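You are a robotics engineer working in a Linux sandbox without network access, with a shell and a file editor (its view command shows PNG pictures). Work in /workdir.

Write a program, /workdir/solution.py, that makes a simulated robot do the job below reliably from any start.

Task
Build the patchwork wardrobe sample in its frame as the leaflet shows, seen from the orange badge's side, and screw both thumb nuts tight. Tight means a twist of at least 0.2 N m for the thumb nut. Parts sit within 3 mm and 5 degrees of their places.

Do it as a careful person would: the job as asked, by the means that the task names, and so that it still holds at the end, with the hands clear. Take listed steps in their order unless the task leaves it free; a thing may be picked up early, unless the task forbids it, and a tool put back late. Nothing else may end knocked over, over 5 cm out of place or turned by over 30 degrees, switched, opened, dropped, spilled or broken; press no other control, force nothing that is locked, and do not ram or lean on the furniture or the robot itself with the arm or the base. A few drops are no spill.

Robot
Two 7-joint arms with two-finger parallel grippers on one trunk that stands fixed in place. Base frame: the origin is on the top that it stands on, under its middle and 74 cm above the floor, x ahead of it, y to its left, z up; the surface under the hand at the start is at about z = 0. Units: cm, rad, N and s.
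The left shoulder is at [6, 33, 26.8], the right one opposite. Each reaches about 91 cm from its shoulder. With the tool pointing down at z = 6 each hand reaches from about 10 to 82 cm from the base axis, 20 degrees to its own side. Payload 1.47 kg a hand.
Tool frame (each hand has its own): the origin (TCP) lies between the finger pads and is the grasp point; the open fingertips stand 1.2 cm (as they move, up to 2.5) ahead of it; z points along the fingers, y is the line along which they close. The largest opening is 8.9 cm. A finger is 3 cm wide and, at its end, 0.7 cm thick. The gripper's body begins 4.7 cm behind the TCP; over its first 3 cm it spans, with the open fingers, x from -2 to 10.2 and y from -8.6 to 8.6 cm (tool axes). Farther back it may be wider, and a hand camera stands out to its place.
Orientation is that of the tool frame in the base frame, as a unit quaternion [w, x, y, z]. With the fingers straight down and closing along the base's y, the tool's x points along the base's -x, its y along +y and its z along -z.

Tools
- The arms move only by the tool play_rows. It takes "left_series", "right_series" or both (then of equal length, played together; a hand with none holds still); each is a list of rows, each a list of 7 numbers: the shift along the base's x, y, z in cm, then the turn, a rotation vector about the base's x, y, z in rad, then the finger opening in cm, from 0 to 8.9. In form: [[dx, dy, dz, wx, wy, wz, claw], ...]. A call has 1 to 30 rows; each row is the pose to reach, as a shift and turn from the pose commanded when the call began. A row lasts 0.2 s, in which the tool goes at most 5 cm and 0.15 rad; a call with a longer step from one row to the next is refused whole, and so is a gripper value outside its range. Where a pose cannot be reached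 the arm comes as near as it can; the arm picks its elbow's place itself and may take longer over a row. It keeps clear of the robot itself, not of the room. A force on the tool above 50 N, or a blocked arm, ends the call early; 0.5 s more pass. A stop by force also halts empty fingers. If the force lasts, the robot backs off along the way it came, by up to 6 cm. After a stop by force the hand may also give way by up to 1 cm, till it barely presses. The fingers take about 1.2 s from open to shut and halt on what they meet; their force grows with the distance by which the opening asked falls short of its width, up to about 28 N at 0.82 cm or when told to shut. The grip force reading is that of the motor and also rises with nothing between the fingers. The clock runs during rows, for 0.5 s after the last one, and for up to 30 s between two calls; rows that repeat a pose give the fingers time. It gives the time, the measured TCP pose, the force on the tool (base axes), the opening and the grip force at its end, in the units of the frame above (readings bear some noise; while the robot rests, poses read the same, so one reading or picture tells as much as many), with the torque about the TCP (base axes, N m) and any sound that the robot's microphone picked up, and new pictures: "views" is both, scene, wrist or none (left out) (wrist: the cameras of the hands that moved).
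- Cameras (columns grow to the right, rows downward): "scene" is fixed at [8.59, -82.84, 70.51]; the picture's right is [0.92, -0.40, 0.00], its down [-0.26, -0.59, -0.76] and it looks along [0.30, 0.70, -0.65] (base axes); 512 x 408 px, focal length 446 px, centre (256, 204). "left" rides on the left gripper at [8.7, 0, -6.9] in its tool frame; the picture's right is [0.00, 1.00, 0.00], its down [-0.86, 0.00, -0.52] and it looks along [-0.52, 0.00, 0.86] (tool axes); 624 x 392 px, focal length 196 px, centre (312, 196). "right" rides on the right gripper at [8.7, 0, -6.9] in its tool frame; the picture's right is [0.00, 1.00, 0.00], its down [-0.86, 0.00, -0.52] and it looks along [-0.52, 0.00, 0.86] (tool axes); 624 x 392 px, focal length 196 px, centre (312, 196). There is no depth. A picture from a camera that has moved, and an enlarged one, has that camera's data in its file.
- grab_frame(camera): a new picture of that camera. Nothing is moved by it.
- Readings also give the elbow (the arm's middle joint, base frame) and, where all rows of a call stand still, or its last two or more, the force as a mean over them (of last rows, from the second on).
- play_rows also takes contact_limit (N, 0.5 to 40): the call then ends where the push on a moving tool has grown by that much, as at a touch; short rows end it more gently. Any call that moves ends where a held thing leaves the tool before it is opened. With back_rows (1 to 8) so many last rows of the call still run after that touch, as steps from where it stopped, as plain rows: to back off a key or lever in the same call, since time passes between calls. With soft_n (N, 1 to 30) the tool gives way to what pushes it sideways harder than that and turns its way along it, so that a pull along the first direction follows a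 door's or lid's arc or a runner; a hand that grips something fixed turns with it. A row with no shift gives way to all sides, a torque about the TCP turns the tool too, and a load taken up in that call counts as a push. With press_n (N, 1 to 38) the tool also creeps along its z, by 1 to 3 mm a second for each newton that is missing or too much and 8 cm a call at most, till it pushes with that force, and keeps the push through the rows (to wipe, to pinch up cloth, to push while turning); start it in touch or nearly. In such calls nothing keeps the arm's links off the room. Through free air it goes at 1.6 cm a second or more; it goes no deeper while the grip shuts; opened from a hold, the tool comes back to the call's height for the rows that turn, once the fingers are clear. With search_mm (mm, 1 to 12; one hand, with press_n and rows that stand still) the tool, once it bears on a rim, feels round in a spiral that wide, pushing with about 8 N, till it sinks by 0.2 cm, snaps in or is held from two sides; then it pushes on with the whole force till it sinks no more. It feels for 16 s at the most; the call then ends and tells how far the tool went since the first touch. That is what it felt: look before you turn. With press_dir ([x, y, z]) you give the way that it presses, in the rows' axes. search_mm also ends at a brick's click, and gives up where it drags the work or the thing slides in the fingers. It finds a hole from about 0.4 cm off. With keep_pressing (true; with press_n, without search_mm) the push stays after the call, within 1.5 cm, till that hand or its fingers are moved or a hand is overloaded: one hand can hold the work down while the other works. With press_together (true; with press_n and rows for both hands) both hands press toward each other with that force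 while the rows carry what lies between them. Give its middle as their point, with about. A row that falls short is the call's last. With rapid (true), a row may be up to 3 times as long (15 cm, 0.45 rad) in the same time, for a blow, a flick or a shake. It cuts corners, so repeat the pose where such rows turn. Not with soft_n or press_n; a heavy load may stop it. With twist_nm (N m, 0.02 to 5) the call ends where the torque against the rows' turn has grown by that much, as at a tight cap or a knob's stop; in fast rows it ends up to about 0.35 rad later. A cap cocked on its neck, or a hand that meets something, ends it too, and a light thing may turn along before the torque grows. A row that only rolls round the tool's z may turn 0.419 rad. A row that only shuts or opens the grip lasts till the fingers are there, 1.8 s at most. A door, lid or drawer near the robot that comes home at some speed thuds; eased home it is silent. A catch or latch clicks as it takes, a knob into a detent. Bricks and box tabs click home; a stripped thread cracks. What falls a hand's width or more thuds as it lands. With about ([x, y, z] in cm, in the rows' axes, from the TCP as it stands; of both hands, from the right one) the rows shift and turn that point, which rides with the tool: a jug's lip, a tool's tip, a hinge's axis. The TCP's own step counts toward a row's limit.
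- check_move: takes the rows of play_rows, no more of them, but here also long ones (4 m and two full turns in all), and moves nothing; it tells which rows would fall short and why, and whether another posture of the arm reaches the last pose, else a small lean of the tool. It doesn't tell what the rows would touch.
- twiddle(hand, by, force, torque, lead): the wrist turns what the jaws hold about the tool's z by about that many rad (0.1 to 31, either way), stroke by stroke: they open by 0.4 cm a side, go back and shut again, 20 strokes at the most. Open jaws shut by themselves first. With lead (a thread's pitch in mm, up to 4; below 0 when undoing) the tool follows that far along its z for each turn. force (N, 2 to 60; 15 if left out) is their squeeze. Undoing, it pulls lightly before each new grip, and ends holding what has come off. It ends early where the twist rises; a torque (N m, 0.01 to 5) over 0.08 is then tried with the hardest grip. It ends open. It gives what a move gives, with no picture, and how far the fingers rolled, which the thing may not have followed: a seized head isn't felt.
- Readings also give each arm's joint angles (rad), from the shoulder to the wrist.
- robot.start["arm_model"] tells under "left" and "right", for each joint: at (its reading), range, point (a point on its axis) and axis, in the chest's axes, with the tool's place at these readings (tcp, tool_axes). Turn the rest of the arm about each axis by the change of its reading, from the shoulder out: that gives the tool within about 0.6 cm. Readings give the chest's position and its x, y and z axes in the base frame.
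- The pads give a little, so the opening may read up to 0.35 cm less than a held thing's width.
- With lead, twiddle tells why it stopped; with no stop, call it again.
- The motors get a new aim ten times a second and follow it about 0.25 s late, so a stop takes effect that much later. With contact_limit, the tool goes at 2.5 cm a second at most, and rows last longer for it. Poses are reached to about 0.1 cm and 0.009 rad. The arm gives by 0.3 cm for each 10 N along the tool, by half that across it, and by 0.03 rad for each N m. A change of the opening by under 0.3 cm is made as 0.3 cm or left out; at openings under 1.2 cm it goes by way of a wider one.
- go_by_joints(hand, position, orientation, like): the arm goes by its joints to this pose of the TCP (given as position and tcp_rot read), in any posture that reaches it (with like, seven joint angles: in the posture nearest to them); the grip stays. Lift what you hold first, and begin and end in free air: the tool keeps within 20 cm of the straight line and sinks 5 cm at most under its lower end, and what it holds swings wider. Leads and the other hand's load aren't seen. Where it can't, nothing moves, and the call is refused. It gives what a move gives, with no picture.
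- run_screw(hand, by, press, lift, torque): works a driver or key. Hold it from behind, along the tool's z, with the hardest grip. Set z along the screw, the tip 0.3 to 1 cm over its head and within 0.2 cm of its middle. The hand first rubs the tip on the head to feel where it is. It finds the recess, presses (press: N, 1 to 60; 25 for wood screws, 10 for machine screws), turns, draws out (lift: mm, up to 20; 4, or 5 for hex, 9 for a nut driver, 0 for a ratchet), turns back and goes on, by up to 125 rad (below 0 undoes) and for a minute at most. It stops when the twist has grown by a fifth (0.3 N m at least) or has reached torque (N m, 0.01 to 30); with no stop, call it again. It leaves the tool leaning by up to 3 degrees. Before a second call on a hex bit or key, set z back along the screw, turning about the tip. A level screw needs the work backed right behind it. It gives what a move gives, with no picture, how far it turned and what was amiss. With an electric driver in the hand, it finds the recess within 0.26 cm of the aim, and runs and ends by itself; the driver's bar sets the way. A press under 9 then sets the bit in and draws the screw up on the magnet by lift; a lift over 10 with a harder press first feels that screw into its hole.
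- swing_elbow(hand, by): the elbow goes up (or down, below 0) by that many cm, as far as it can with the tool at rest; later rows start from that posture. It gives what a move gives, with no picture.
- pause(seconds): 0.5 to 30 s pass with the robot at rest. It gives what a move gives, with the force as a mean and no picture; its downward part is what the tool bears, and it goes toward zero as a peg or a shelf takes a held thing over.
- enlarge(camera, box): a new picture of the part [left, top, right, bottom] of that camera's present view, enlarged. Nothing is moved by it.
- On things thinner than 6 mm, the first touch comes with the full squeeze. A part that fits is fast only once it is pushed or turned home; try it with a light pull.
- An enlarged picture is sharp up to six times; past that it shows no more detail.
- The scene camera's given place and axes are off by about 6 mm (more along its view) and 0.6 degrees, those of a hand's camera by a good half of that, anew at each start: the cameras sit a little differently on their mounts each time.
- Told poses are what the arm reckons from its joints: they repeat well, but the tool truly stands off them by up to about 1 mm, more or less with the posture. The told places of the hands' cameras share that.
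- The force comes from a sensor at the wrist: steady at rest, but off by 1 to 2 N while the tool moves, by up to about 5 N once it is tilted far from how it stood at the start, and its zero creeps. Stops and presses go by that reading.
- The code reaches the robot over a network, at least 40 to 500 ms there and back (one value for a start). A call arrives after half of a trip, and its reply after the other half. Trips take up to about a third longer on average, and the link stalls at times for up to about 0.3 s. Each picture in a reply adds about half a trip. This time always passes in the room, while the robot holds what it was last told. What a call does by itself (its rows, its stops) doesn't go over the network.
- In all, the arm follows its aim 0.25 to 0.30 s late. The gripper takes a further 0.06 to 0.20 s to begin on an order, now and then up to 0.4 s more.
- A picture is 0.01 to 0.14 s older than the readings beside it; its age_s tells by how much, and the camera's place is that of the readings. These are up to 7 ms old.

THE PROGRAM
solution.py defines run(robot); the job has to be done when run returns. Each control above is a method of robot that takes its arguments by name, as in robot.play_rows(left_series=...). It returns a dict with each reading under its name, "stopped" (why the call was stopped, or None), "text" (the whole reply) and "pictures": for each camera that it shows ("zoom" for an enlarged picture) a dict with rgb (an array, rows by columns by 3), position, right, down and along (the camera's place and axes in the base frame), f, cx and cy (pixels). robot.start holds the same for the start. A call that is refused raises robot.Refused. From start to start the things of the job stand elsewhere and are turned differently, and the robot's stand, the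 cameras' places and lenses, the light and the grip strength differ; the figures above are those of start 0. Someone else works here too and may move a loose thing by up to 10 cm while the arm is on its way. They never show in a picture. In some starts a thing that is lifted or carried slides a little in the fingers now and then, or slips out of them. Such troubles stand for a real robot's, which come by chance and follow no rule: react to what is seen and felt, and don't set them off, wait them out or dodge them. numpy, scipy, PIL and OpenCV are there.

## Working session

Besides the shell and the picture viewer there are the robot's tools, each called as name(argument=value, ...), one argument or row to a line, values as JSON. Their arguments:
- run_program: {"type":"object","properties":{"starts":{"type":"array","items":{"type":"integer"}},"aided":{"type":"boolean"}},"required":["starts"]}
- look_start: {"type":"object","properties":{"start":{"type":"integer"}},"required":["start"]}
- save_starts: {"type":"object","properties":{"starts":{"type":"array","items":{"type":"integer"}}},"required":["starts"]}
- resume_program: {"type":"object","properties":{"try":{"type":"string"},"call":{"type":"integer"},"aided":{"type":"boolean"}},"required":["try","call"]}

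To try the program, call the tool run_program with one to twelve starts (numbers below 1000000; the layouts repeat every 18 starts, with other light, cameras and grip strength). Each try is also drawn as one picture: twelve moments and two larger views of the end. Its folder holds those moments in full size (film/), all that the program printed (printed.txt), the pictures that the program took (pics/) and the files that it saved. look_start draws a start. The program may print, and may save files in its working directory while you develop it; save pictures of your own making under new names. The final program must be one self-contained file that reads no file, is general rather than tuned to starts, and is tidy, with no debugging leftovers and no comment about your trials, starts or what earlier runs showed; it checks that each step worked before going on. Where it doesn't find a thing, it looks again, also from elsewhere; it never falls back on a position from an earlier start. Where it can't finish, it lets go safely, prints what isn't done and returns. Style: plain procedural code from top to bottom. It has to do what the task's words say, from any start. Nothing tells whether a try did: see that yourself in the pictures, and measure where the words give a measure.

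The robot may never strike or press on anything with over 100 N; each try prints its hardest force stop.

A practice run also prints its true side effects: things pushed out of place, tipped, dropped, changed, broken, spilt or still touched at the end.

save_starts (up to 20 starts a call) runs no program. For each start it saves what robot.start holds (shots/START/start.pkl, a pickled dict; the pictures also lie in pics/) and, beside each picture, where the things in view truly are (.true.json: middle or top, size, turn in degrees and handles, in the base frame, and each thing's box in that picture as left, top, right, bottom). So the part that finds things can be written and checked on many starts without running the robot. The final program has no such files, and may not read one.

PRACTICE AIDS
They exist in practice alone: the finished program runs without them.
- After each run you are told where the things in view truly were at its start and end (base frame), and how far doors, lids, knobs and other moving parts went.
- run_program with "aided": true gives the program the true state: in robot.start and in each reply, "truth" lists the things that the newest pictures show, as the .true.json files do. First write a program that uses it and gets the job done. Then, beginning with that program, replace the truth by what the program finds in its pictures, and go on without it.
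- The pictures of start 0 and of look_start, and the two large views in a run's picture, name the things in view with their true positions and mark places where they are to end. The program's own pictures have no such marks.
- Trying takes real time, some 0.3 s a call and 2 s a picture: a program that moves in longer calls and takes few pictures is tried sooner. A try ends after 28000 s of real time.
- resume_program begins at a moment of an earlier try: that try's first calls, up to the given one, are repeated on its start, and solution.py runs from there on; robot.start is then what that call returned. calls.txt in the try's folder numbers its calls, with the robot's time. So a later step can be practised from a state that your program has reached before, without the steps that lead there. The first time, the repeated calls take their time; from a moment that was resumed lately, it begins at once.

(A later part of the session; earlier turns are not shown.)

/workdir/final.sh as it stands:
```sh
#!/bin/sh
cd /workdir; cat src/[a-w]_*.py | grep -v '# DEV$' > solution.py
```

run_program(
  starts=[200,196,193,202],
)

```text
start 200: the program ran to its end; ended at 4059 s after 2444 calls; force stops 0; side effects: none; picture: runs/049_start200/film.png
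truly, at the start (base frame, cm): grooved stile middle [35.9, 15.5, 10.6], turned -98.0 degrees; grooved stile middle [37.2, -69.6, 10.6], turned -85.0 degrees; tall panel middle [44.7, 4.5, 4.0], turned -90.0 degrees; trim strip middle [54.0, -3.3, 0.6], turned 50.0 degrees; medium panel middle [30.4, -57.5, 2.8], turned -97.0 degrees; trim strip middle [17.7, -30.5, 0.6], turned 173.0 degrees; low panel middle [11.8, -67.7, 1.4], turned -128.0 degrees; medium panel middle [39.9, 4.6, 2.8], turned -90.0 degrees; trim strip middle [45.9, -48.9, 0.6], turned -173.0 degrees; tall panel middle [39.9, -58.6, 4.0], turned -97.0 degrees; trim strip middle [25.4, -21.1, 0.6], turned 120.0 degrees; low panel middle [49.4, 8.9, 1.4], turned 98.0 degrees; medium panel middle [35.1, 4.6, 2.8], turned -90.0 degrees; trim strip middle [8.2, -18.6, 0.6], turned -153.0 degrees; low panel middle [17.4, -8.6, 1.4], turned 42.0 degrees; trim strip middle [9.8, -42.8, 0.6], turned 20.0 degrees
truly, at the end (base frame, cm): grooved stile middle [40.5, -20.0, 11.6], turned -90.0 degrees; grooved stile middle [40.5, -31.9, 11.6], turned -90.0 degrees; tall panel middle [40.5, -14.0, 7.4], turned 90.0 degrees; trim strip middle [32.7, 2.2, 1.2], turned 86.0 degrees; medium panel middle [28.7, -51.0, 2.4], turned 52.0 degrees; trim strip middle [17.7, -30.5, 0.6], turned 173.0 degrees; low panel middle [11.8, -67.7, 1.4], turned -128.0 degrees; medium panel middle [40.5, -26.0, 6.2], turned -90.0 degrees; trim strip middle [47.0, -48.8, 0.6], turned -174.0 degrees; tall panel middle [40.6, -25.9, 11.8], turned 90.0 degrees; trim strip middle [40.5, -14.0, 11.4], turned 90.0 degrees; low panel middle [49.5, 9.5, 1.4], turned 101.0 degrees; medium panel middle [40.5, -37.9, 6.2], turned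 -90.0 degrees; low panel middle [40.5, -37.8, 9.8], turned 90.0 degrees; trim strip middle [9.8, -42.8, 0.6], turned 20.0 degrees; tall panel middle [28.6, -47.1, 4.0], turned -128.0 degrees
.1  2. ] 9.8 lay_down 1106.2
[772] ! SEARCH tall [14.   0.2  0.5] [-0.  1. -0.] 0.82 0.0
[773] !PLAN ('tall', 'white', 0) right [14.   3.6  0.5] 0.6 hand_over 1237.8
[787] ! OVER tall [ 0.03 -0.12 -0.09] [ 0.01 -0.01 -0.  ] [0.92 0.62 0.54 0.44 0.36]
[831] ! DRAG medium right 0.0 [ 37.9 -61.9   4.4] [0.9 7.9 0. ] 4.5 []
[838] !  pulled [ 38.8  -53.98   3.95] [0.4, -1.7, 5.5] None
[910] ! SEARCH medium [ 24.3 -54.7   1.4] [-0.01 -0.01  1.  ] 0.41 0.0
[919] ! SEARCH medium [ 35.4 -59.    2.5] [-0.    0.72  0.69] 0.8 0.34
[932] ! SEARCH medium [ 26.2 -55.8   1.4] [ 0.13 -0.99 -0.03] 0.36 0.0
[945] ! SEARCH medium [ 27.8 -55.6   1.9] [-0.  1.  0.] 0.46 0.0
[955] ! SEARCH medium [ 35.4 -59.    2.4] [ 0.    0.73 -0.68] 0.72 0.3
[968] ! SEARCH medium [ 26.3 -55.9   1.9] [-0. -1. -0.] 0.34 0.0
[978] ! SEARCH medium [ 35.4 -59.    2.4] [ 0.   -0.72 -0.69] 0.77 0.33
[989] ! SEARCH medium [ 27.9 -55.    1.9] [ 0. -1.  0.] 0.47 0.0
[1002] ! SEARCH medium [ 27.6 -55.9   1.4] [ 0.13 -0.9  -0.41] 0.48 0.0
[1015] ! SEARCH medium [ 35.4 -59.    2.4] [ 0.   -0.73  0.68] 0.8 0.36
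[1016] ! DRAG medium right 0.0 [ 26.6 -55.8   4.8] [0.6 5.  0. ] 3.9 []
[1022] !  pulled [ 27.66 -51.23   3.93] [0.0, -1.9, 6.7] None
[1092] ! SEARCH medium [ 28.  -50.5   1. ] [-0.01 -1.    0.  ] 0.53 0.0
[1105] ! SEARCH medium [ 28.  -50.4   0.2] [ 0.  -1.   0.1] 0.65 0.0
[1118] ! SEARCH medium [ 28.  -50.4   0.2] [ 0. -1.  0.] 0.63 0.0
[1119] ! DRAG medium right 0.0 [ 28.1 -50.    3.6] [0.6 5.  0. ] 3.8 ['rail']
[1125] !  pulled [ 28.94 -42.1    2.9 ] [0.3, -0.3, 0.7] None
[1126] !  pulled [ 28.69 -45.1    2.82] [-0.1, 3.6, 6.4] None
[1198] ! SEARCH medium [ 28.2 -51.3   0.7] [ 0.01 -0.99  0.16] 0.56 0.0
[1211] ! SEARCH medium [ 28.2 -50.2   0. ] [-0.01  0.99 -0.15] 0.5 0.0
[1224] ! SEARCH medium [ 26.5 -51.1   0.2] [ 0.   -1.   -0.06] 0.52 0.0
[1237] ! SEARCH medium [ 28.3 -50.2   0.4] [-0.  1.  0.] 0.54 0.0
[1250] ! SEARCH medium [ 28.2 -51.3   0.3] [0.02 1.   0.09] 0.6 0.0
[1263] ! SEARCH medium [ 28.1 -50.2   0.5] [ 0. -1. -0.] 0.51 0.0
...
[2391] ! SEARCH medium [ 28.8 -50.9   2.5] [ 0.01 -0.73  0.68] 0.77 0.19
[2404] ! SEARCH medium [ 22.8 -43.    0.5] [0. 1. 0.] 0.51 0.0
[2417] ! SEARCH medium [ 23.6 -42.3   1.2] [ 0.22 -0.97  0.04] 0.51 0.0
[2430] ! SEARCH medium [ 23.4 -42.5   1.1] [-0.01 -1.    0.06] 0.6 0.0
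[2443] ! SEARCH medium [ 28.8 -50.9   2.4] [-0.01  0.74  0.67] 0.76 0.12
[2444] Not done: brass strip (middle), brass strip (right), brown medium (left), brass strip (left), brass

start 196: the program ran to its end; ended at 4433 s after 2337 calls; force stops 0; side effects: none; picture: runs/049_start196/film.png
truly, at the start (base frame, cm): grooved stile middle [40.5, 16.8, 10.6], turned -83.0 degrees; grooved stile middle [36.4, -71.6, 10.6], turned -71.0 degrees; tall panel middle [43.5, 3.0, 4.0], turned -92.0 degrees; trim strip middle [12.3, -19.3, 0.6], turned 75.0 degrees; medium panel middle [31.4, -59.6, 2.8], turned -79.0 degrees; trim strip middle [13.7, -3.6, 0.6], turned 23.0 degrees; low panel middle [57.7, -32.3, 1.4], turned -179.0 degrees; medium panel middle [38.7, 3.2, 2.8], turned -92.0 degrees; trim strip middle [9.6, -58.0, 0.6], turned -110.0 degrees; tall panel middle [40.8, -57.7, 4.0], turned -79.0 degrees; trim strip middle [50.7, 5.8, 0.6], turned -110.0 degrees; low panel middle [35.0, 25.2, 1.4], turned 10.0 degrees; medium panel middle [33.9, 3.3, 2.8], turned -92.0 degrees; trim strip middle [27.6, -15.2, 0.6], turned -92.0 degrees; low panel middle [19.3, -33.0, 1.4], turned 87.0 degrees; trim strip middle [21.8, -42.5, 0.6], turned 166.0 degrees
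truly, at the end (base frame, cm): grooved stile middle [40.5, -20.0, 11.6], turned -90.0 degrees; grooved stile middle [40.5, -31.9, 11.6], turned -91.0 degrees; tall panel middle [40.6, -14.0, 7.4], turned 90.0 degrees; trim strip middle [40.6, -14.0, 11.4], turned -90.0 degrees; medium panel middle [40.6, -14.0, 14.2], turned -90.0 degrees; trim strip middle [5.0, -11.0, 0.5], turned -41.0 degrees; low panel middle [57.7, -32.3, 1.4], turned -179.0 degrees; medium panel middle [40.5, -25.9, 6.2], turned -90.0 degrees; trim strip middle [23.1, -5.7, 1.7], turned 137.0 degrees; tall panel middle [40.6, -25.9, 11.8], turned -90.0 degrees; trim strip middle [48.3, 6.4, 0.5], turned -113.0 degrees; low panel middle [35.0, 25.2, 1.4], turned 10.0 degrees; medium panel middle [40.6, -37.9, 6.2], turned -90.0 degrees; trim strip middle [47.4, 4.0, 1.5], turned 156.0 degrees; low panel middle [40.6, -37.9, 9.8], turned -90.0 degrees; trim strip middle [21.9, -42.3, 0.6], turned 168.0 degrees
0.  6. 21.]
[780] ! SEARCH tall [32.7  9.7  2.3] [ 0.19 -0.96 -0.2 ] 0.91 0.0
[854] !INJECT ('low', 'brown') [ 28. -59.  18.]
[930] ! SEARCH low [ 29.4 -59.2   2.9] [-0. -0. -1.] 0.97 0.0
[932] !PLAN ('low', 'brown', -1) right [ 29.4 -59.2   4.3] 1.1 set_in 1684.4
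[954] !PLAN ('tall', 'white', 0) right [31.4  6.7  2.9] 2.4 hand_over 1739.7
[968] ! OVER tall [ 0.08 -0.21 -0.12] [ 0.01 -0.   -0.  ] [0.96 0.41 0.42 0.42 0.3 ]
[1002] !INJECT ('tall', 'white') [ 33. -58.  28.]
[1078] ! SEARCH tall [ 26.8 -56.9   2. ] [ 0. -1.  0.] 0.97 0.0
[1079] !PLAN ('tall', 'white', 0) right [ 25.2 -53.9   2. ] 2.5 hand_over 1959.7
[1094] ! OVER tall [ 0.02  0.1  -0.15] [ 0.01 -0.   -0.  ] [0.92 0.42 0.41 0.39 0.27]
[1153] !INJECT ('nut', 'black') [ 35. -56.  14.]
[1224] ! SEARCH nut [ 42.1 -32.5   2.6] [-0.    0.99 -0.1 ] 0.38 0.0
[1236] ! SEARCH nut [ 25.7 -45.7   1.3] [ 0.  1. -0.] 0.79 0.0
[1243] Mishap: the nut is not where it was seen
[1310] ! SEARCH nut [ 42.3 -21.5   3.3] [-0.09 -0.97  0.24] 0.53 0.0
[1319] ! SEARCH nut [ 59.6 -42.7   0.8] [-0. -0.  1.] 0.82 0.0
[1356] !INJECT ('nut', 'black') [32.  2. 17.]
[1431] ! SEARCH nut [30.8  1.7  2. ] [ 0.21 -0.5  -0.84] 0.75 0.0
[1432] ! DRAG nut right 0.0 [ 25.7 -45.7   5. ] [-0. -5.  0.] -1.9 []
[1439] !  pulled [ 25.69 -46.09   4.96] [-0.6, 0.9, -0.1] stopped in row 3 (right hand): the force on the t
[1511] ! SEARCH nut [ 25.6 -45.7   1.3] [ 0.  1. -0.] 0.86 0.0
[1512] ! DRAG nut right 0.0 [ 25.6 -45.7   5.1] [-0. -5.  0.] -1.6 []
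[1518] !  pulled [ 25.67 -50.8    3.08] [-0.7, 1.5, 0.3] None
[1593] ! SEARCH nut [ 42.9 -26.6   2.9] [0. 1. 0.] 0.22 0.0
[1607] ! SEARCH nut [ 25.5 -46.6   1.3] [-1. -0.  0.] 0.45 0.0
[1620] ! SEARCH nut [ 25.5 -46.8   1.2] [-1.    0.   -0.02] 0.75 0.0
[1622] ! DRAG nut left 0.0 [31.2  1.7  5.2] [-0.2 -8.   0. ] -1.6 []
[1629] !  pulled [31.11 -6.17  3.85] [0.6, 0.2, 0.6] None
[1700] ! SEARCH nut [31.  -2.7  2. ] [-0.02  0.42 -0.91] 0.74 0.0
[1701] !PLAN ('nut', 'black', 1) left [30.7 -2.7  1.3] 2.4 lay_down 3177.1
[1708] Mishap: the fingers did not get down to the nut
...
[2177] Mishap: the fingers did not get down to the nut
[2254] !PLAN ('nut', 'black', 1) left [ 22.6 -15.2   1.2] 0.6 lay_down 4255.3
[2262] Mishap: the fingers did not get down to the nut
[2327] ! DRAG nut left 0.0 [ 23.1 -15.    5.2] [-5.7  5.7  0. ] -2.8 []
[2334] !  pulled [18.08 -9.94  3.88] [2.3, -2.1, 6.2] None
[2337] Not done: brass strip (middle), brass strip (right), brass strip (left), brass strip (middle), brass

start 193: the program ran to its end; ended at 3222 s after 2059 calls; force stops 0; side effects: none; picture: runs/049_start193/film.png
truly, at the start (base frame, cm): grooved stile middle [38.9, 70.4, 10.6], turned -104.0 degrees; grooved stile middle [32.9, -17.1, 10.6], turned -84.0 degrees; tall panel middle [44.5, 53.5, 4.0], turned -93.0 degrees; trim strip middle [23.9, 38.5, 0.6], turned 94.0 degrees; medium panel middle [35.9, -3.8, 2.8], turned -92.0 degrees; trim strip middle [20.0, 25.5, 0.6], turned -133.0 degrees; low panel middle [12.2, 9.3, 1.4], turned -162.0 degrees; medium panel middle [39.7, 53.8, 2.8], turned -93.0 degrees; tall panel middle [45.5, -4.1, 4.0], turned -92.0 degrees; trim strip middle [52.8, 23.1, 0.6], turned 105.0 degrees; low panel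 middle [56.0, 47.7, 1.4], turned 110.0 degrees; medium panel middle [34.9, 54.1, 2.8], turned -93.0 degrees; trim strip middle [56.9, 8.9, 0.6], turned -169.0 degrees; trim strip middle [16.6, -1.9, 0.6], turned -177.0 degrees; tall panel middle [40.7, -4.0, 4.0], turned -92.0 degrees; top rail middle [31.9, 26.4, 0.7], turned -89.0 degrees
truly, at the end (base frame, cm): grooved stile middle [40.5, 30.0, 11.6], turned -90.0 degrees; tall panel middle [40.5, 36.0, 7.4], turned 90.0 degrees; trim strip middle [23.9, 38.5, 0.6], turned 94.0 degrees; medium panel middle [40.5, 35.9, 14.2], turned 90.0 degrees; trim strip middle [20.0, 25.5, 0.6], turned -133.0 degrees; low panel middle [12.2, 9.3, 1.4], turned -162.0 degrees; medium panel middle [40.5, 23.9, 6.2], turned -90.0 degrees; tall panel middle [40.5, 23.9, 11.8], turned -90.0 degrees; trim strip middle [28.2, 54.8, 1.1], turned -94.0 degrees; low panel middle [56.0, 47.7, 1.4], turned 110.0 degrees; medium panel middle [40.5, 12.0, 6.2], turned -90.0 degrees; trim strip middle [40.5, 36.0, 11.4], turned -90.0 degrees; low panel middle [46.5, -25.9, 1.6], turned -120.0 degrees; trim strip middle [43.2, 53.8, 2.0], turned 121.0 degrees; tall panel middle [49.0, -27.3, 4.0], turned -120.0 degrees; top rail middle [31.9, 26.4, 0.7], turned -89.0 degrees
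id not come up: stopped in row 6 (left hand): the held thing left the tool; the 
[469] ! SEARCH medium [39.6 53.6  2.8] [0. 0. 1.] 0.87 0.0
[497] !PLAN ('medium', 'red', 0) left [39.6 53.6  5. ] 0.9 set_in 921.5
[536] !INJECT ('strip', 'brass') [43. 53. 17.]
[609] ! SEARCH strip [43.2 53.7  1.9] [-0.  1. -0.] 0.88 0.0
[627] !INJECT ('strip', 'brass') [26. 56. 16.]
[699] ! SEARCH strip [28.1 54.8  1.1] [ 0. -1. -0.] 0.81 0.0
[740] !INJECT ('low', 'brown') [30. 53. 15.]
[813] ! SEARCH low [36.2 52.4  2. ] [ 0.  1. -0.] 0.88 0.0
[851] Mishap: the medium did not come up: stopped in row 5 (left hand): the held thing left the tool; the 
[925] ! SEARCH medium [35.9 -3.8  2.8] [-0.  0. -1.] 0.92 0.0
[929] !PLAN ('medium', 'brown', 1) left [35.9 -3.8  5. ] 2.1 set_in 1564.6
[944] !INJECT ('medium', 'brown') [41. -2. 23.]
[1018] ! SEARCH medium [53.9  3.1  0.5] [-0.  1.  0.] 0.82 0.0
[1019] !PLAN ('medium', 'brown', 1) left [55.7  1.8  0.5] 2.0 hand_over 1687.1
[1033] ! OVER medium [ 0.19 -0.07  0.09] [0.01 0.01 0.  ] [0.91 0.55 0.55 0.32 0.52]
[1074] !PLAN ('low', 'brown', -1) left [37.4 53.1  2. ] 3.9 hand_over 1807.2
[1089] ! OVER low [-0.06  0.05 -0.02] [-0.    0.   -0.01] [0.95 0.37 0.35 0.35 0.33]
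[1122] !INJECT ('low', 'brown') [38. -5. 21.]
[1195] ! SEARCH low [38.6 -3.3  1.6] [ 0.01  0.92 -0.38] 0.82 0.0
[1198] ! DRAG low left 0.0 [38.1 -3.3  4.6] [-0.1 -5.   0. ] 4.0 []
[1205] !  pulled [37.8  -8.27  4.41] [-0.1, 1.2, 6.8] None
[1278] ! SEARCH low [38.7 -8.   1.6] [-0.    0.94  0.35] 0.87 0.0
[1279] !PLAN ('low', 'brown', -1) right [40.  -7.9  2.1] 2.0 hand_over 2147.4
[1286] Mishap: the fingers did not get down to the low
[1348] !PLAN ('low', 'brown', -1) left [39.9 -7.9  2.2] 2.2 hand_over 2231.7
[1356] Mishap: the fingers did not get down to the low
[1420] ! DRAG low right 0.0 [ 38.9 -11.2   4.5] [-0.2 -8.   0. ] 3.5 ['nut']
[1426] !  pulled [ 39.44 -22.09   4.94] [0.9, 2.3, 5.8] None
[1427] !  pulled [ 39.39 -19.26   4.42] [0.4, -1.1, 2.7] None
[1497] ! SEARCH low [ 42.3 -17.    1.6] [-0.   -0.93  0.36] 0.88 0.0
...
[1917] ! DRAG low right 0.0 [ 45.5 -17.6   4.5] [-0. -8.  0.] -2.9 []
[1923] !  pulled [ 45.99 -25.79   4.71] [0.4, 1.7, 5.2] None
[1993] ! SEARCH low [ 46.2 -25.7   1.6] [ 0.   -0.94 -0.35] 0.87 0.0
[1994] !PLAN ('low', 'brown', -1) right [ 47.3 -26.4   2.1] 0.9 hand_over 3140.3
[2001] Mishap: the fingers did not get down to the low
[2059] Not done: brass strip (middle), brass strip (right), brown low (right), brass strip (left), brass st

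start 202: the program ran to its end; ended at 8241 s after 4215 calls; force stops 0; side effects: none; picture: runs/049_start202/film.png
truly, at the start (base frame, cm): grooved stile middle [33.6, 34.6, 10.6], turned -102.0 degrees; grooved stile middle [47.9, -48.9, 10.6], turned -91.0 degrees; tall panel middle [44.2, 23.9, 4.0], turned -91.0 degrees; trim strip middle [24.0, 4.6, 0.6], turned 170.0 degrees; medium panel middle [35.0, -33.8, 2.8], turned -96.0 degrees; trim strip middle [23.9, -15.1, 0.6], turned -107.0 degrees; low panel middle [32.9, -59.7, 1.4], turned -150.0 degrees; medium panel middle [39.4, 24.0, 2.8], turned -91.0 degrees; tall panel middle [44.6, -34.8, 4.0], turned -96.0 degrees; trim strip middle [28.8, -4.5, 0.6], turned -96.0 degrees; low panel middle [25.3, 43.5, 1.4], turned 24.0 degrees; medium panel middle [34.6, 24.1, 2.8], turned -91.0 degrees; trim strip middle [18.9, 18.4, 0.6], turned -65.0 degrees; low panel middle [52.8, 21.3, 1.4], turned -93.0 degrees; trim strip middle [21.8, -35.0, 0.6], turned -131.0 degrees; tall panel middle [39.8, -34.3, 4.0], turned -96.0 degrees
truly, at the end (base frame, cm): grooved stile middle [41.3, 1.6, 11.6], turned -87.0 degrees; grooved stile middle [42.0, -10.3, 11.6], turned -87.0 degrees; tall panel middle [41.0, 7.6, 7.4], turned 93.0 degrees; trim strip middle [30.4, 23.6, 2.1], turned -52.0 degrees; medium panel middle [41.0, 7.5, 14.2], turned -87.0 degrees; low panel middle [32.9, -59.7, 1.4], turned -150.0 degrees; medium panel middle [41.7, -4.3, 6.2], turned -87.0 degrees; trim strip middle [17.7, -16.7, 0.6], turned 103.0 degrees; tall panel middle [41.6, -4.3, 11.8], turned -87.0 degrees; trim strip middle [41.0, 23.3, 2.1], turned 59.0 degrees; low panel middle [25.3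, 43.5, 1.4], turned 24.0 degrees; medium panel middle [42.3, -16.2, 6.2], turned 93.0 degrees; trim strip middle [18.8, 18.4, 0.6], turned -65.0 degrees; low panel middle [42.3, -16.2, 9.8], turned -87.0 degrees; trim strip middle [21.8, -35.0, 0.6], turned -131.0 degrees; tall panel middle [38.0, -31.1, 4.0], turned -100.0 degrees
[806] ! SEARCH medium [ 31.9 -33.2   1.9] [-0. -1.  0.] 0.49 0.0
[820] ! SEARCH medium [ 32.  -32.8   1.5] [ 0.15 -0.95  0.27] 0.57 0.0
[833] ! SEARCH medium [ 36.7 -33.    1.9] [ 0.   -0.93  0.36] 0.78 0.0
[835] !PLAN ('tall', 'white', 0) right [14.6 27.   2.4] 5.8 hand_over 1503.5
[836] !HIT ['play', 'travel', 'aim_at', 'do_one', 'g'] right [22.42, 20.68, 33.08] eft hand): the arm was blocked (arm near the other arm); the [14.88, -20.8, 52.48]
[836] Mishap: the right hand did not get to [21. 22. 12.]: stopped in row 21 (left hand): the arm was bloc
[900] !PLAN ('tall', 'white', 0) left [14.6 27.   2.4] 6.3 hand_over 1598.3
[914] ! OVER tall [0.16 0.01 0.04] [ 0.   -0.01 -0.  ] [0.98 0.44 0.44 0.29 0.39]
[959] ! DRAG medium right 0.0 [ 36.9 -33.    4.9] [-0.3 -3.   0. ] 3.5 []
[965] !  pulled [ 36.77 -35.9    4.92] [0.9, 2.5, 6.8] None
[1023] !GONE nut [20. 29.  2.]
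[1036] ! SEARCH medium [ 36.6 -35.5   2. ] [-0.  1.  0.] 0.72 0.0
[1037] ! DRAG medium right 0.0 [ 36.6 -35.5   5. ] [-3.1  7.4  0. ] 3.6 []
[1043] !  pulled [ 34.98 -30.87   4.92] [0.5, 0.1, -0.2] stopped in row 15 (right hand): the force on the t
[1113] ! SEARCH medium [ 30.7 -30.9   1.7] [-0.16 -0.99  0.01] 0.54 0.0
[1126] ! SEARCH medium [ 35.3 -31.5   2. ] [ 0. -1. -0.] 0.73 0.0
[1127] ! DRAG medium right 0.0 [ 35.3 -31.5   5. ] [-3.1  7.4  0. ] 3.7 []
[1134] !  pulled [ 32.35 -24.03   4.9 ] [-0.4, -2.2, 6.9] None
[1207] ! SEARCH medium [ 33.5 -28.4   2. ] [-0. -1.  0.] 0.89 0.0
[1208] !PLAN ('medium', 'brown', 1) right [ 35.7 -28.8   2. ] 4.3 hand_over 2179.6
[1223] ! OVER medium [ 0.09 -0.09 -0.1 ] [ 0.01 -0.01 -0.01] [0.95 0.7  0.5  0.48 0.42]
[1255] !INJECT ('medium', 'brown') [36. 21. 22.]
[1328] ! SEARCH medium [36.4 22.1  3.7] [-0.  0. -1.] 0.92 0.0
[1330] !PLAN ('medium', 'brown', 1) left [36.4 22.1  5.9] 1.1 set_in 2394.6
[1368] !INJECT ('nut', 'black') [ 37. -35.  14.]
[1437] ! SEARCH nut [ 42.5 -12.    2.9] [ 0.19 -0.97  0.18] 0.41 0.0
[1453] ! SEARCH nut [14.3 25.9  0.8] [0. 0. 1.] 0.78 0.0
[1503] !INJECT ('nut', 'black') [ 33. -31.  15.]
...
[4091] ! SEARCH nut [23.2  0.3  0.9] [-0. -0. -1.] 0.8 0.0
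[4092] !PLAN ('nut', 'black', 1) right [23.2  0.3  0.1] 0.5 lay_down 7977.3
[4178] ! SEARCH nut [ 46.7 -19.4   1.3] [-0. -1.  0.] 0.36 0.0
[4192] ! SEARCH nut [29.   6.7  0.9] [ 0. -0. -1.] 0.83 0.0
[4195] !PLAN ('nut', 'black', 1) right [29.   6.7  0.1] 0.5 lay_down 8175.9
[4215] Not done: brass strip (middle), brass strip (right), brass strip (left), brass strip (middle), brass
```

```bash
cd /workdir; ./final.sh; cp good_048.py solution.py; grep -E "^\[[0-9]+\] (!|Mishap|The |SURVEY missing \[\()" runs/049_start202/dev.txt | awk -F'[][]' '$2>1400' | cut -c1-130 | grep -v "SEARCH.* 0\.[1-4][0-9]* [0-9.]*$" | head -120
```

```text
[1453] ! SEARCH nut [14.3 25.9  0.8] [0. 0. 1.] 0.78 0.0
[1503] !INJECT ('nut', 'black') [ 33. -31.  15.]
[1503] Mishap: injected
[1510] Mishap: the left hand did not get to [ 5. 75. 38.]: the arm fell short
[1596] ! SEARCH nut [29.  -1.   0.8] [ 0.  0. -1.] 0.0 0.0
[1609] ! SEARCH nut [ 30.9 -33.5   1.9] [-1. -0.  0.] 0.53 0.0
[1674] ! SEARCH nut [41.4  5.1  1.8] [-0.97  0.24 -0.  ] 0.5 1.0
[1718] ! DRAG nut right 0.0 [ 30.9 -33.5   5.7] [-0.9 -7.9  0. ] -1.0 []
[1724] !  pulled [ 30.12 -41.35   2.45] [-1.1, 3.4, 6.0] None
[1792] ! SEARCH nut [ 46.4 -17.2   0.1] [-0.14 -0.97 -0.17] 0.52 0.0
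[1831] ! SEARCH nut [ 42.7 -16.9   3.9] [-0.99  0.   -0.1 ] 0.6 0.0
[1834] !PLAN ('nut', 'black', 1) right [ 43.5 -16.8   3.8] 3.8 lay_down 3480.3
[1837] Mishap: the nut is not where it was seen
[1919] ! SEARCH nut [ 42.9 -17.    4.3] [-0.   -0.99 -0.17] 0.57 0.1
[1931] ! SEARCH nut [ 30.  -33.9   1.8] [0.71 0.12 0.69] 0.66 0.0
[1932] ! DRAG nut right 0.0 [ 30.6 -33.2   5.2] [-0.9 -7.9  0. ] -0.6 []
[1938] !  pulled [ 29.79 -41.06   2.43] [0.0, 4.8, 8.1] None
[2007] ! SEARCH nut [ 45.7 -17.3  -1.6] [ 0.98 -0.14 -0.17] 0.53 0.0
[2019] ! SEARCH nut [ 29.3 -36.    1. ] [ 0.01  0.04 -1.  ] 0.76 0.0
[2020] ! DRAG nut right 0.0 [ 29.3 -35.9   4.3] [-0.9 -7.9  0. ] -0.4 []
[2026] !  pulled [ 28.61 -43.88   4.14] [0.8, 2.1, 6.5] None
[2108] ! SEARCH nut [ 28.5 -43.7   0.9] [ 0. -0. -1.] 0.75 0.0
[2109] !PLAN ('nut', 'black', 1) right [ 28.5 -43.7   0.1] 1.3 lay_down 3997.3
[2209] ! SEARCH nut [29.3  0.4  0.9] [-0.  0. -1.] 0.82 0.0
[2212] !PLAN ('nut', 'black', 1) left [29.3  0.4  0. ] 0.5 lay_down 4208.0
[2315] ! SEARCH nut [22.9  0.6  0.9] [-0. -0. -1.] 0.79 0.0
[2318] !PLAN ('nut', 'black', 1) left [22.9  0.6  0.1] 0.5 lay_down 4418.9
[2424] ! SEARCH nut [29.7  0.7  0.9] [ 0.  0. -1.] 0.76 0.0
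[2427] !PLAN ('nut', 'black', 1) left [29.7  0.7  0. ] 0.5 lay_down 4630.9
[2530] ! SEARCH nut [23.1  0.4  0.9] [-0.04  0.03 -1.  ] 0.78 0.0
[2533] !PLAN ('nut', 'black', 1) left [23.1  0.4  0.1] 0.5 lay_down 4841.3
[2652] ! SEARCH nut [22.9  0.2  0.8] [-0.  0.  1.] 0.0 0.0
[2766] !PLAN ('nut', 'black', 1) right [ 46.4 -10.9   1.7] 5.9 lay_down 5388.1
[2769] Mishap: the nut is not where it was seen
[2957] ! SEARCH nut [ 32.7 -29.8   2.3] [-0.  0.  1.] 0.9 0.0
[2961] !PLAN ('nut', 'black', 1) left [ 32.7 -29.8   3.1] 2.6 set_in 5843.8
[2975] !INJECT ('nut', 'black') [28. 26. 14.]
[2975] Mishap: injected
[3056] ! SEARCH nut [24.6 22.9  2.3] [-0. -0. -1.] 0.79 0.0
[3068] !PLAN ('nut', 'black', 1) right [24.6 22.9  1.5] 3.6 lay_down 6043.2
[3168] ! SEARCH nut [29.2  6.3  0.9] [-0.  0. -1.] 0.8 0.0
[3171] !PLAN ('nut', 'black', 1) right [29.2  6.3  0.1] 0.5 lay_down 6230.6
[3272] ! SEARCH nut [23.   1.1  0.9] [-0.  0. -1.] 0.74 0.0
[3273] !PLAN ('nut', 'black', 1) right [23.   1.1  0.1] 0.5 lay_down 6419.7
[3372] ! SEARCH nut [28.4  6.6  0.9] [ 0. -0. -1.] 0.81 0.0
[3375] !PLAN ('nut', 'black', 1) right [28.4  6.6  0.1] 0.5 lay_down 6616.6
[3476] ! SEARCH nut [23.4  0.5  0.9] [-0. -0. -1.] 0.71 0.0
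[3477] !PLAN ('nut', 'black', 1) right [23.4  0.5  0.1] 0.5 lay_down 6807.0
[3576] ! SEARCH nut [29.3  6.2  0.9] [-0.  0. -1.] 0.79 0.0
[3579] !PLAN ('nut', 'black', 1) right [29.3  6.2  0.1] 0.5 lay_down 7005.4
[3681] ! SEARCH nut [23.1  1.1  0.9] [ 0.  0. -1.] 0.74 0.0
[3682] !PLAN ('nut', 'black', 1) right [23.1  1.1  0.1] 0.5 lay_down 7196.9
[3782] ! SEARCH nut [29.4  6.8  0.9] [ 0. -0. -1.] 0.71 0.0
[3785] !PLAN ('nut', 'black', 1) right [29.4  6.8  0.1] 0.5 lay_down 7396.1
[3886] ! SEARCH nut [23.   0.7  0.9] [ 0. -0. -1.] 0.75 0.0
[3887] !PLAN ('nut', 'black', 1) right [23.   0.7  0.1] 0.5 lay_down 7586.7
[3987] ! SEARCH nut [29.1  6.3  0.9] [ 0. -0. -1.] 0.77 0.0
[3990] !PLAN ('nut', 'black', 1) right [29.1  6.3  0.1] 0.5 lay_down 7786.4
[4091] ! SEARCH nut [23.2  0.3  0.9] [-0. -0. -1.] 0.8 0.0
[4092] !PLAN ('nut', 'black', 1) right [23.2  0.3  0.1] 0.5 lay_down 7977.3
[4192] ! SEARCH nut [29.   6.7  0.9] [ 0. -0. -1.] 0.83 0.0
[4195] !PLAN ('nut', 'black', 1) right [29.   6.7  0.1] 0.5 lay_down 8175.9
```

```bash
cd /workdir; ls; cmp solution.py good_048.py && echo same; wc -l src/*.py
```

```text
build.sh
calib.pkl
devlib.py
drill.sh
ds.py
e1.py
e2.py
e3.py
e4.py
e5.py
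e6.py
e7.py
ed.py
final.sh
fitdev.py
fits.pkl
good_047.py
good_048.py
layouts.txt
lint.py
mk.sh
mkresume.py
mont.py
ov.py
pics
proto.py
refit.py
resume.pkl
runs
shots
solution.py
src
src_048
src_v1
start0
stitch.py
t1.py
t10.py
t11.py
t12.py
t13.py
t14.py
t15.py
t16.py
t17.py
t18.py
t19.py
t2.py
t20.py
t21.py
t22.py
t23.py
t24.py
t25.py
t26.py
t27.py
t28.py
t29.py
t3.py
t30.py
t31.py
t32.py
t33.py
t34.py
t35.py
t36.py
t37.py
t38.py
t39.py
t4.py
t40.py
t5.py
t6.py
t7.py
t8.py
t9.py
tcal.py
tdev.py
same
    67 src/a_head.py
   288 src/b_motion.py
    51 src/c_camera.py
   105 src/d_edges.py
    86 src/e_shapes.py
   350 src/f_survey.py
   285 src/g_plan.py
   201 src/h_handle.py
   170 src/i_build.py
   325 src/k_lost.py
   229 src/m_right.py
   205 src/w_run.py
    94 src/x_dev.py
    55 src/y_drill.py
    31 src/z_rack.py
  2542 total
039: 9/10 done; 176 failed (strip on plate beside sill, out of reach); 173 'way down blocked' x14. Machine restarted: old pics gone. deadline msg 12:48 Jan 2
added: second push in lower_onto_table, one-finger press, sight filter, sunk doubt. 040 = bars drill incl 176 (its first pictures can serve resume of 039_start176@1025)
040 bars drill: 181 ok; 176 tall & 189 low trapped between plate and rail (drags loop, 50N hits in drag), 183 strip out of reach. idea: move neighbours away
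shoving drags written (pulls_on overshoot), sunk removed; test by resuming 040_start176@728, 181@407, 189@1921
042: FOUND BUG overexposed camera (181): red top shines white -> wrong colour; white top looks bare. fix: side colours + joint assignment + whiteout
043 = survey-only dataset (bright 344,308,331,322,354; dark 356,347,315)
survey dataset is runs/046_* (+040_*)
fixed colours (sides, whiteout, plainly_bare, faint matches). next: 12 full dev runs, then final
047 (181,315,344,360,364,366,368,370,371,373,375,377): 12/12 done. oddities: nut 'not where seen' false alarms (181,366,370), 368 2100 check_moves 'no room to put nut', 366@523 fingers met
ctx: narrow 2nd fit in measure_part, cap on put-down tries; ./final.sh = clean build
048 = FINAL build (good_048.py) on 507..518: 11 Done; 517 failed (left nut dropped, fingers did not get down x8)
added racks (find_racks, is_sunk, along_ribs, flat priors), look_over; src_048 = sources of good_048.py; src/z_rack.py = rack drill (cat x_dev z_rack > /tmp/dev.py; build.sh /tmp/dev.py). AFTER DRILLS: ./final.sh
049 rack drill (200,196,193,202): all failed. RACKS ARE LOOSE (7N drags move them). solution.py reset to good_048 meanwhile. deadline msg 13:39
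```

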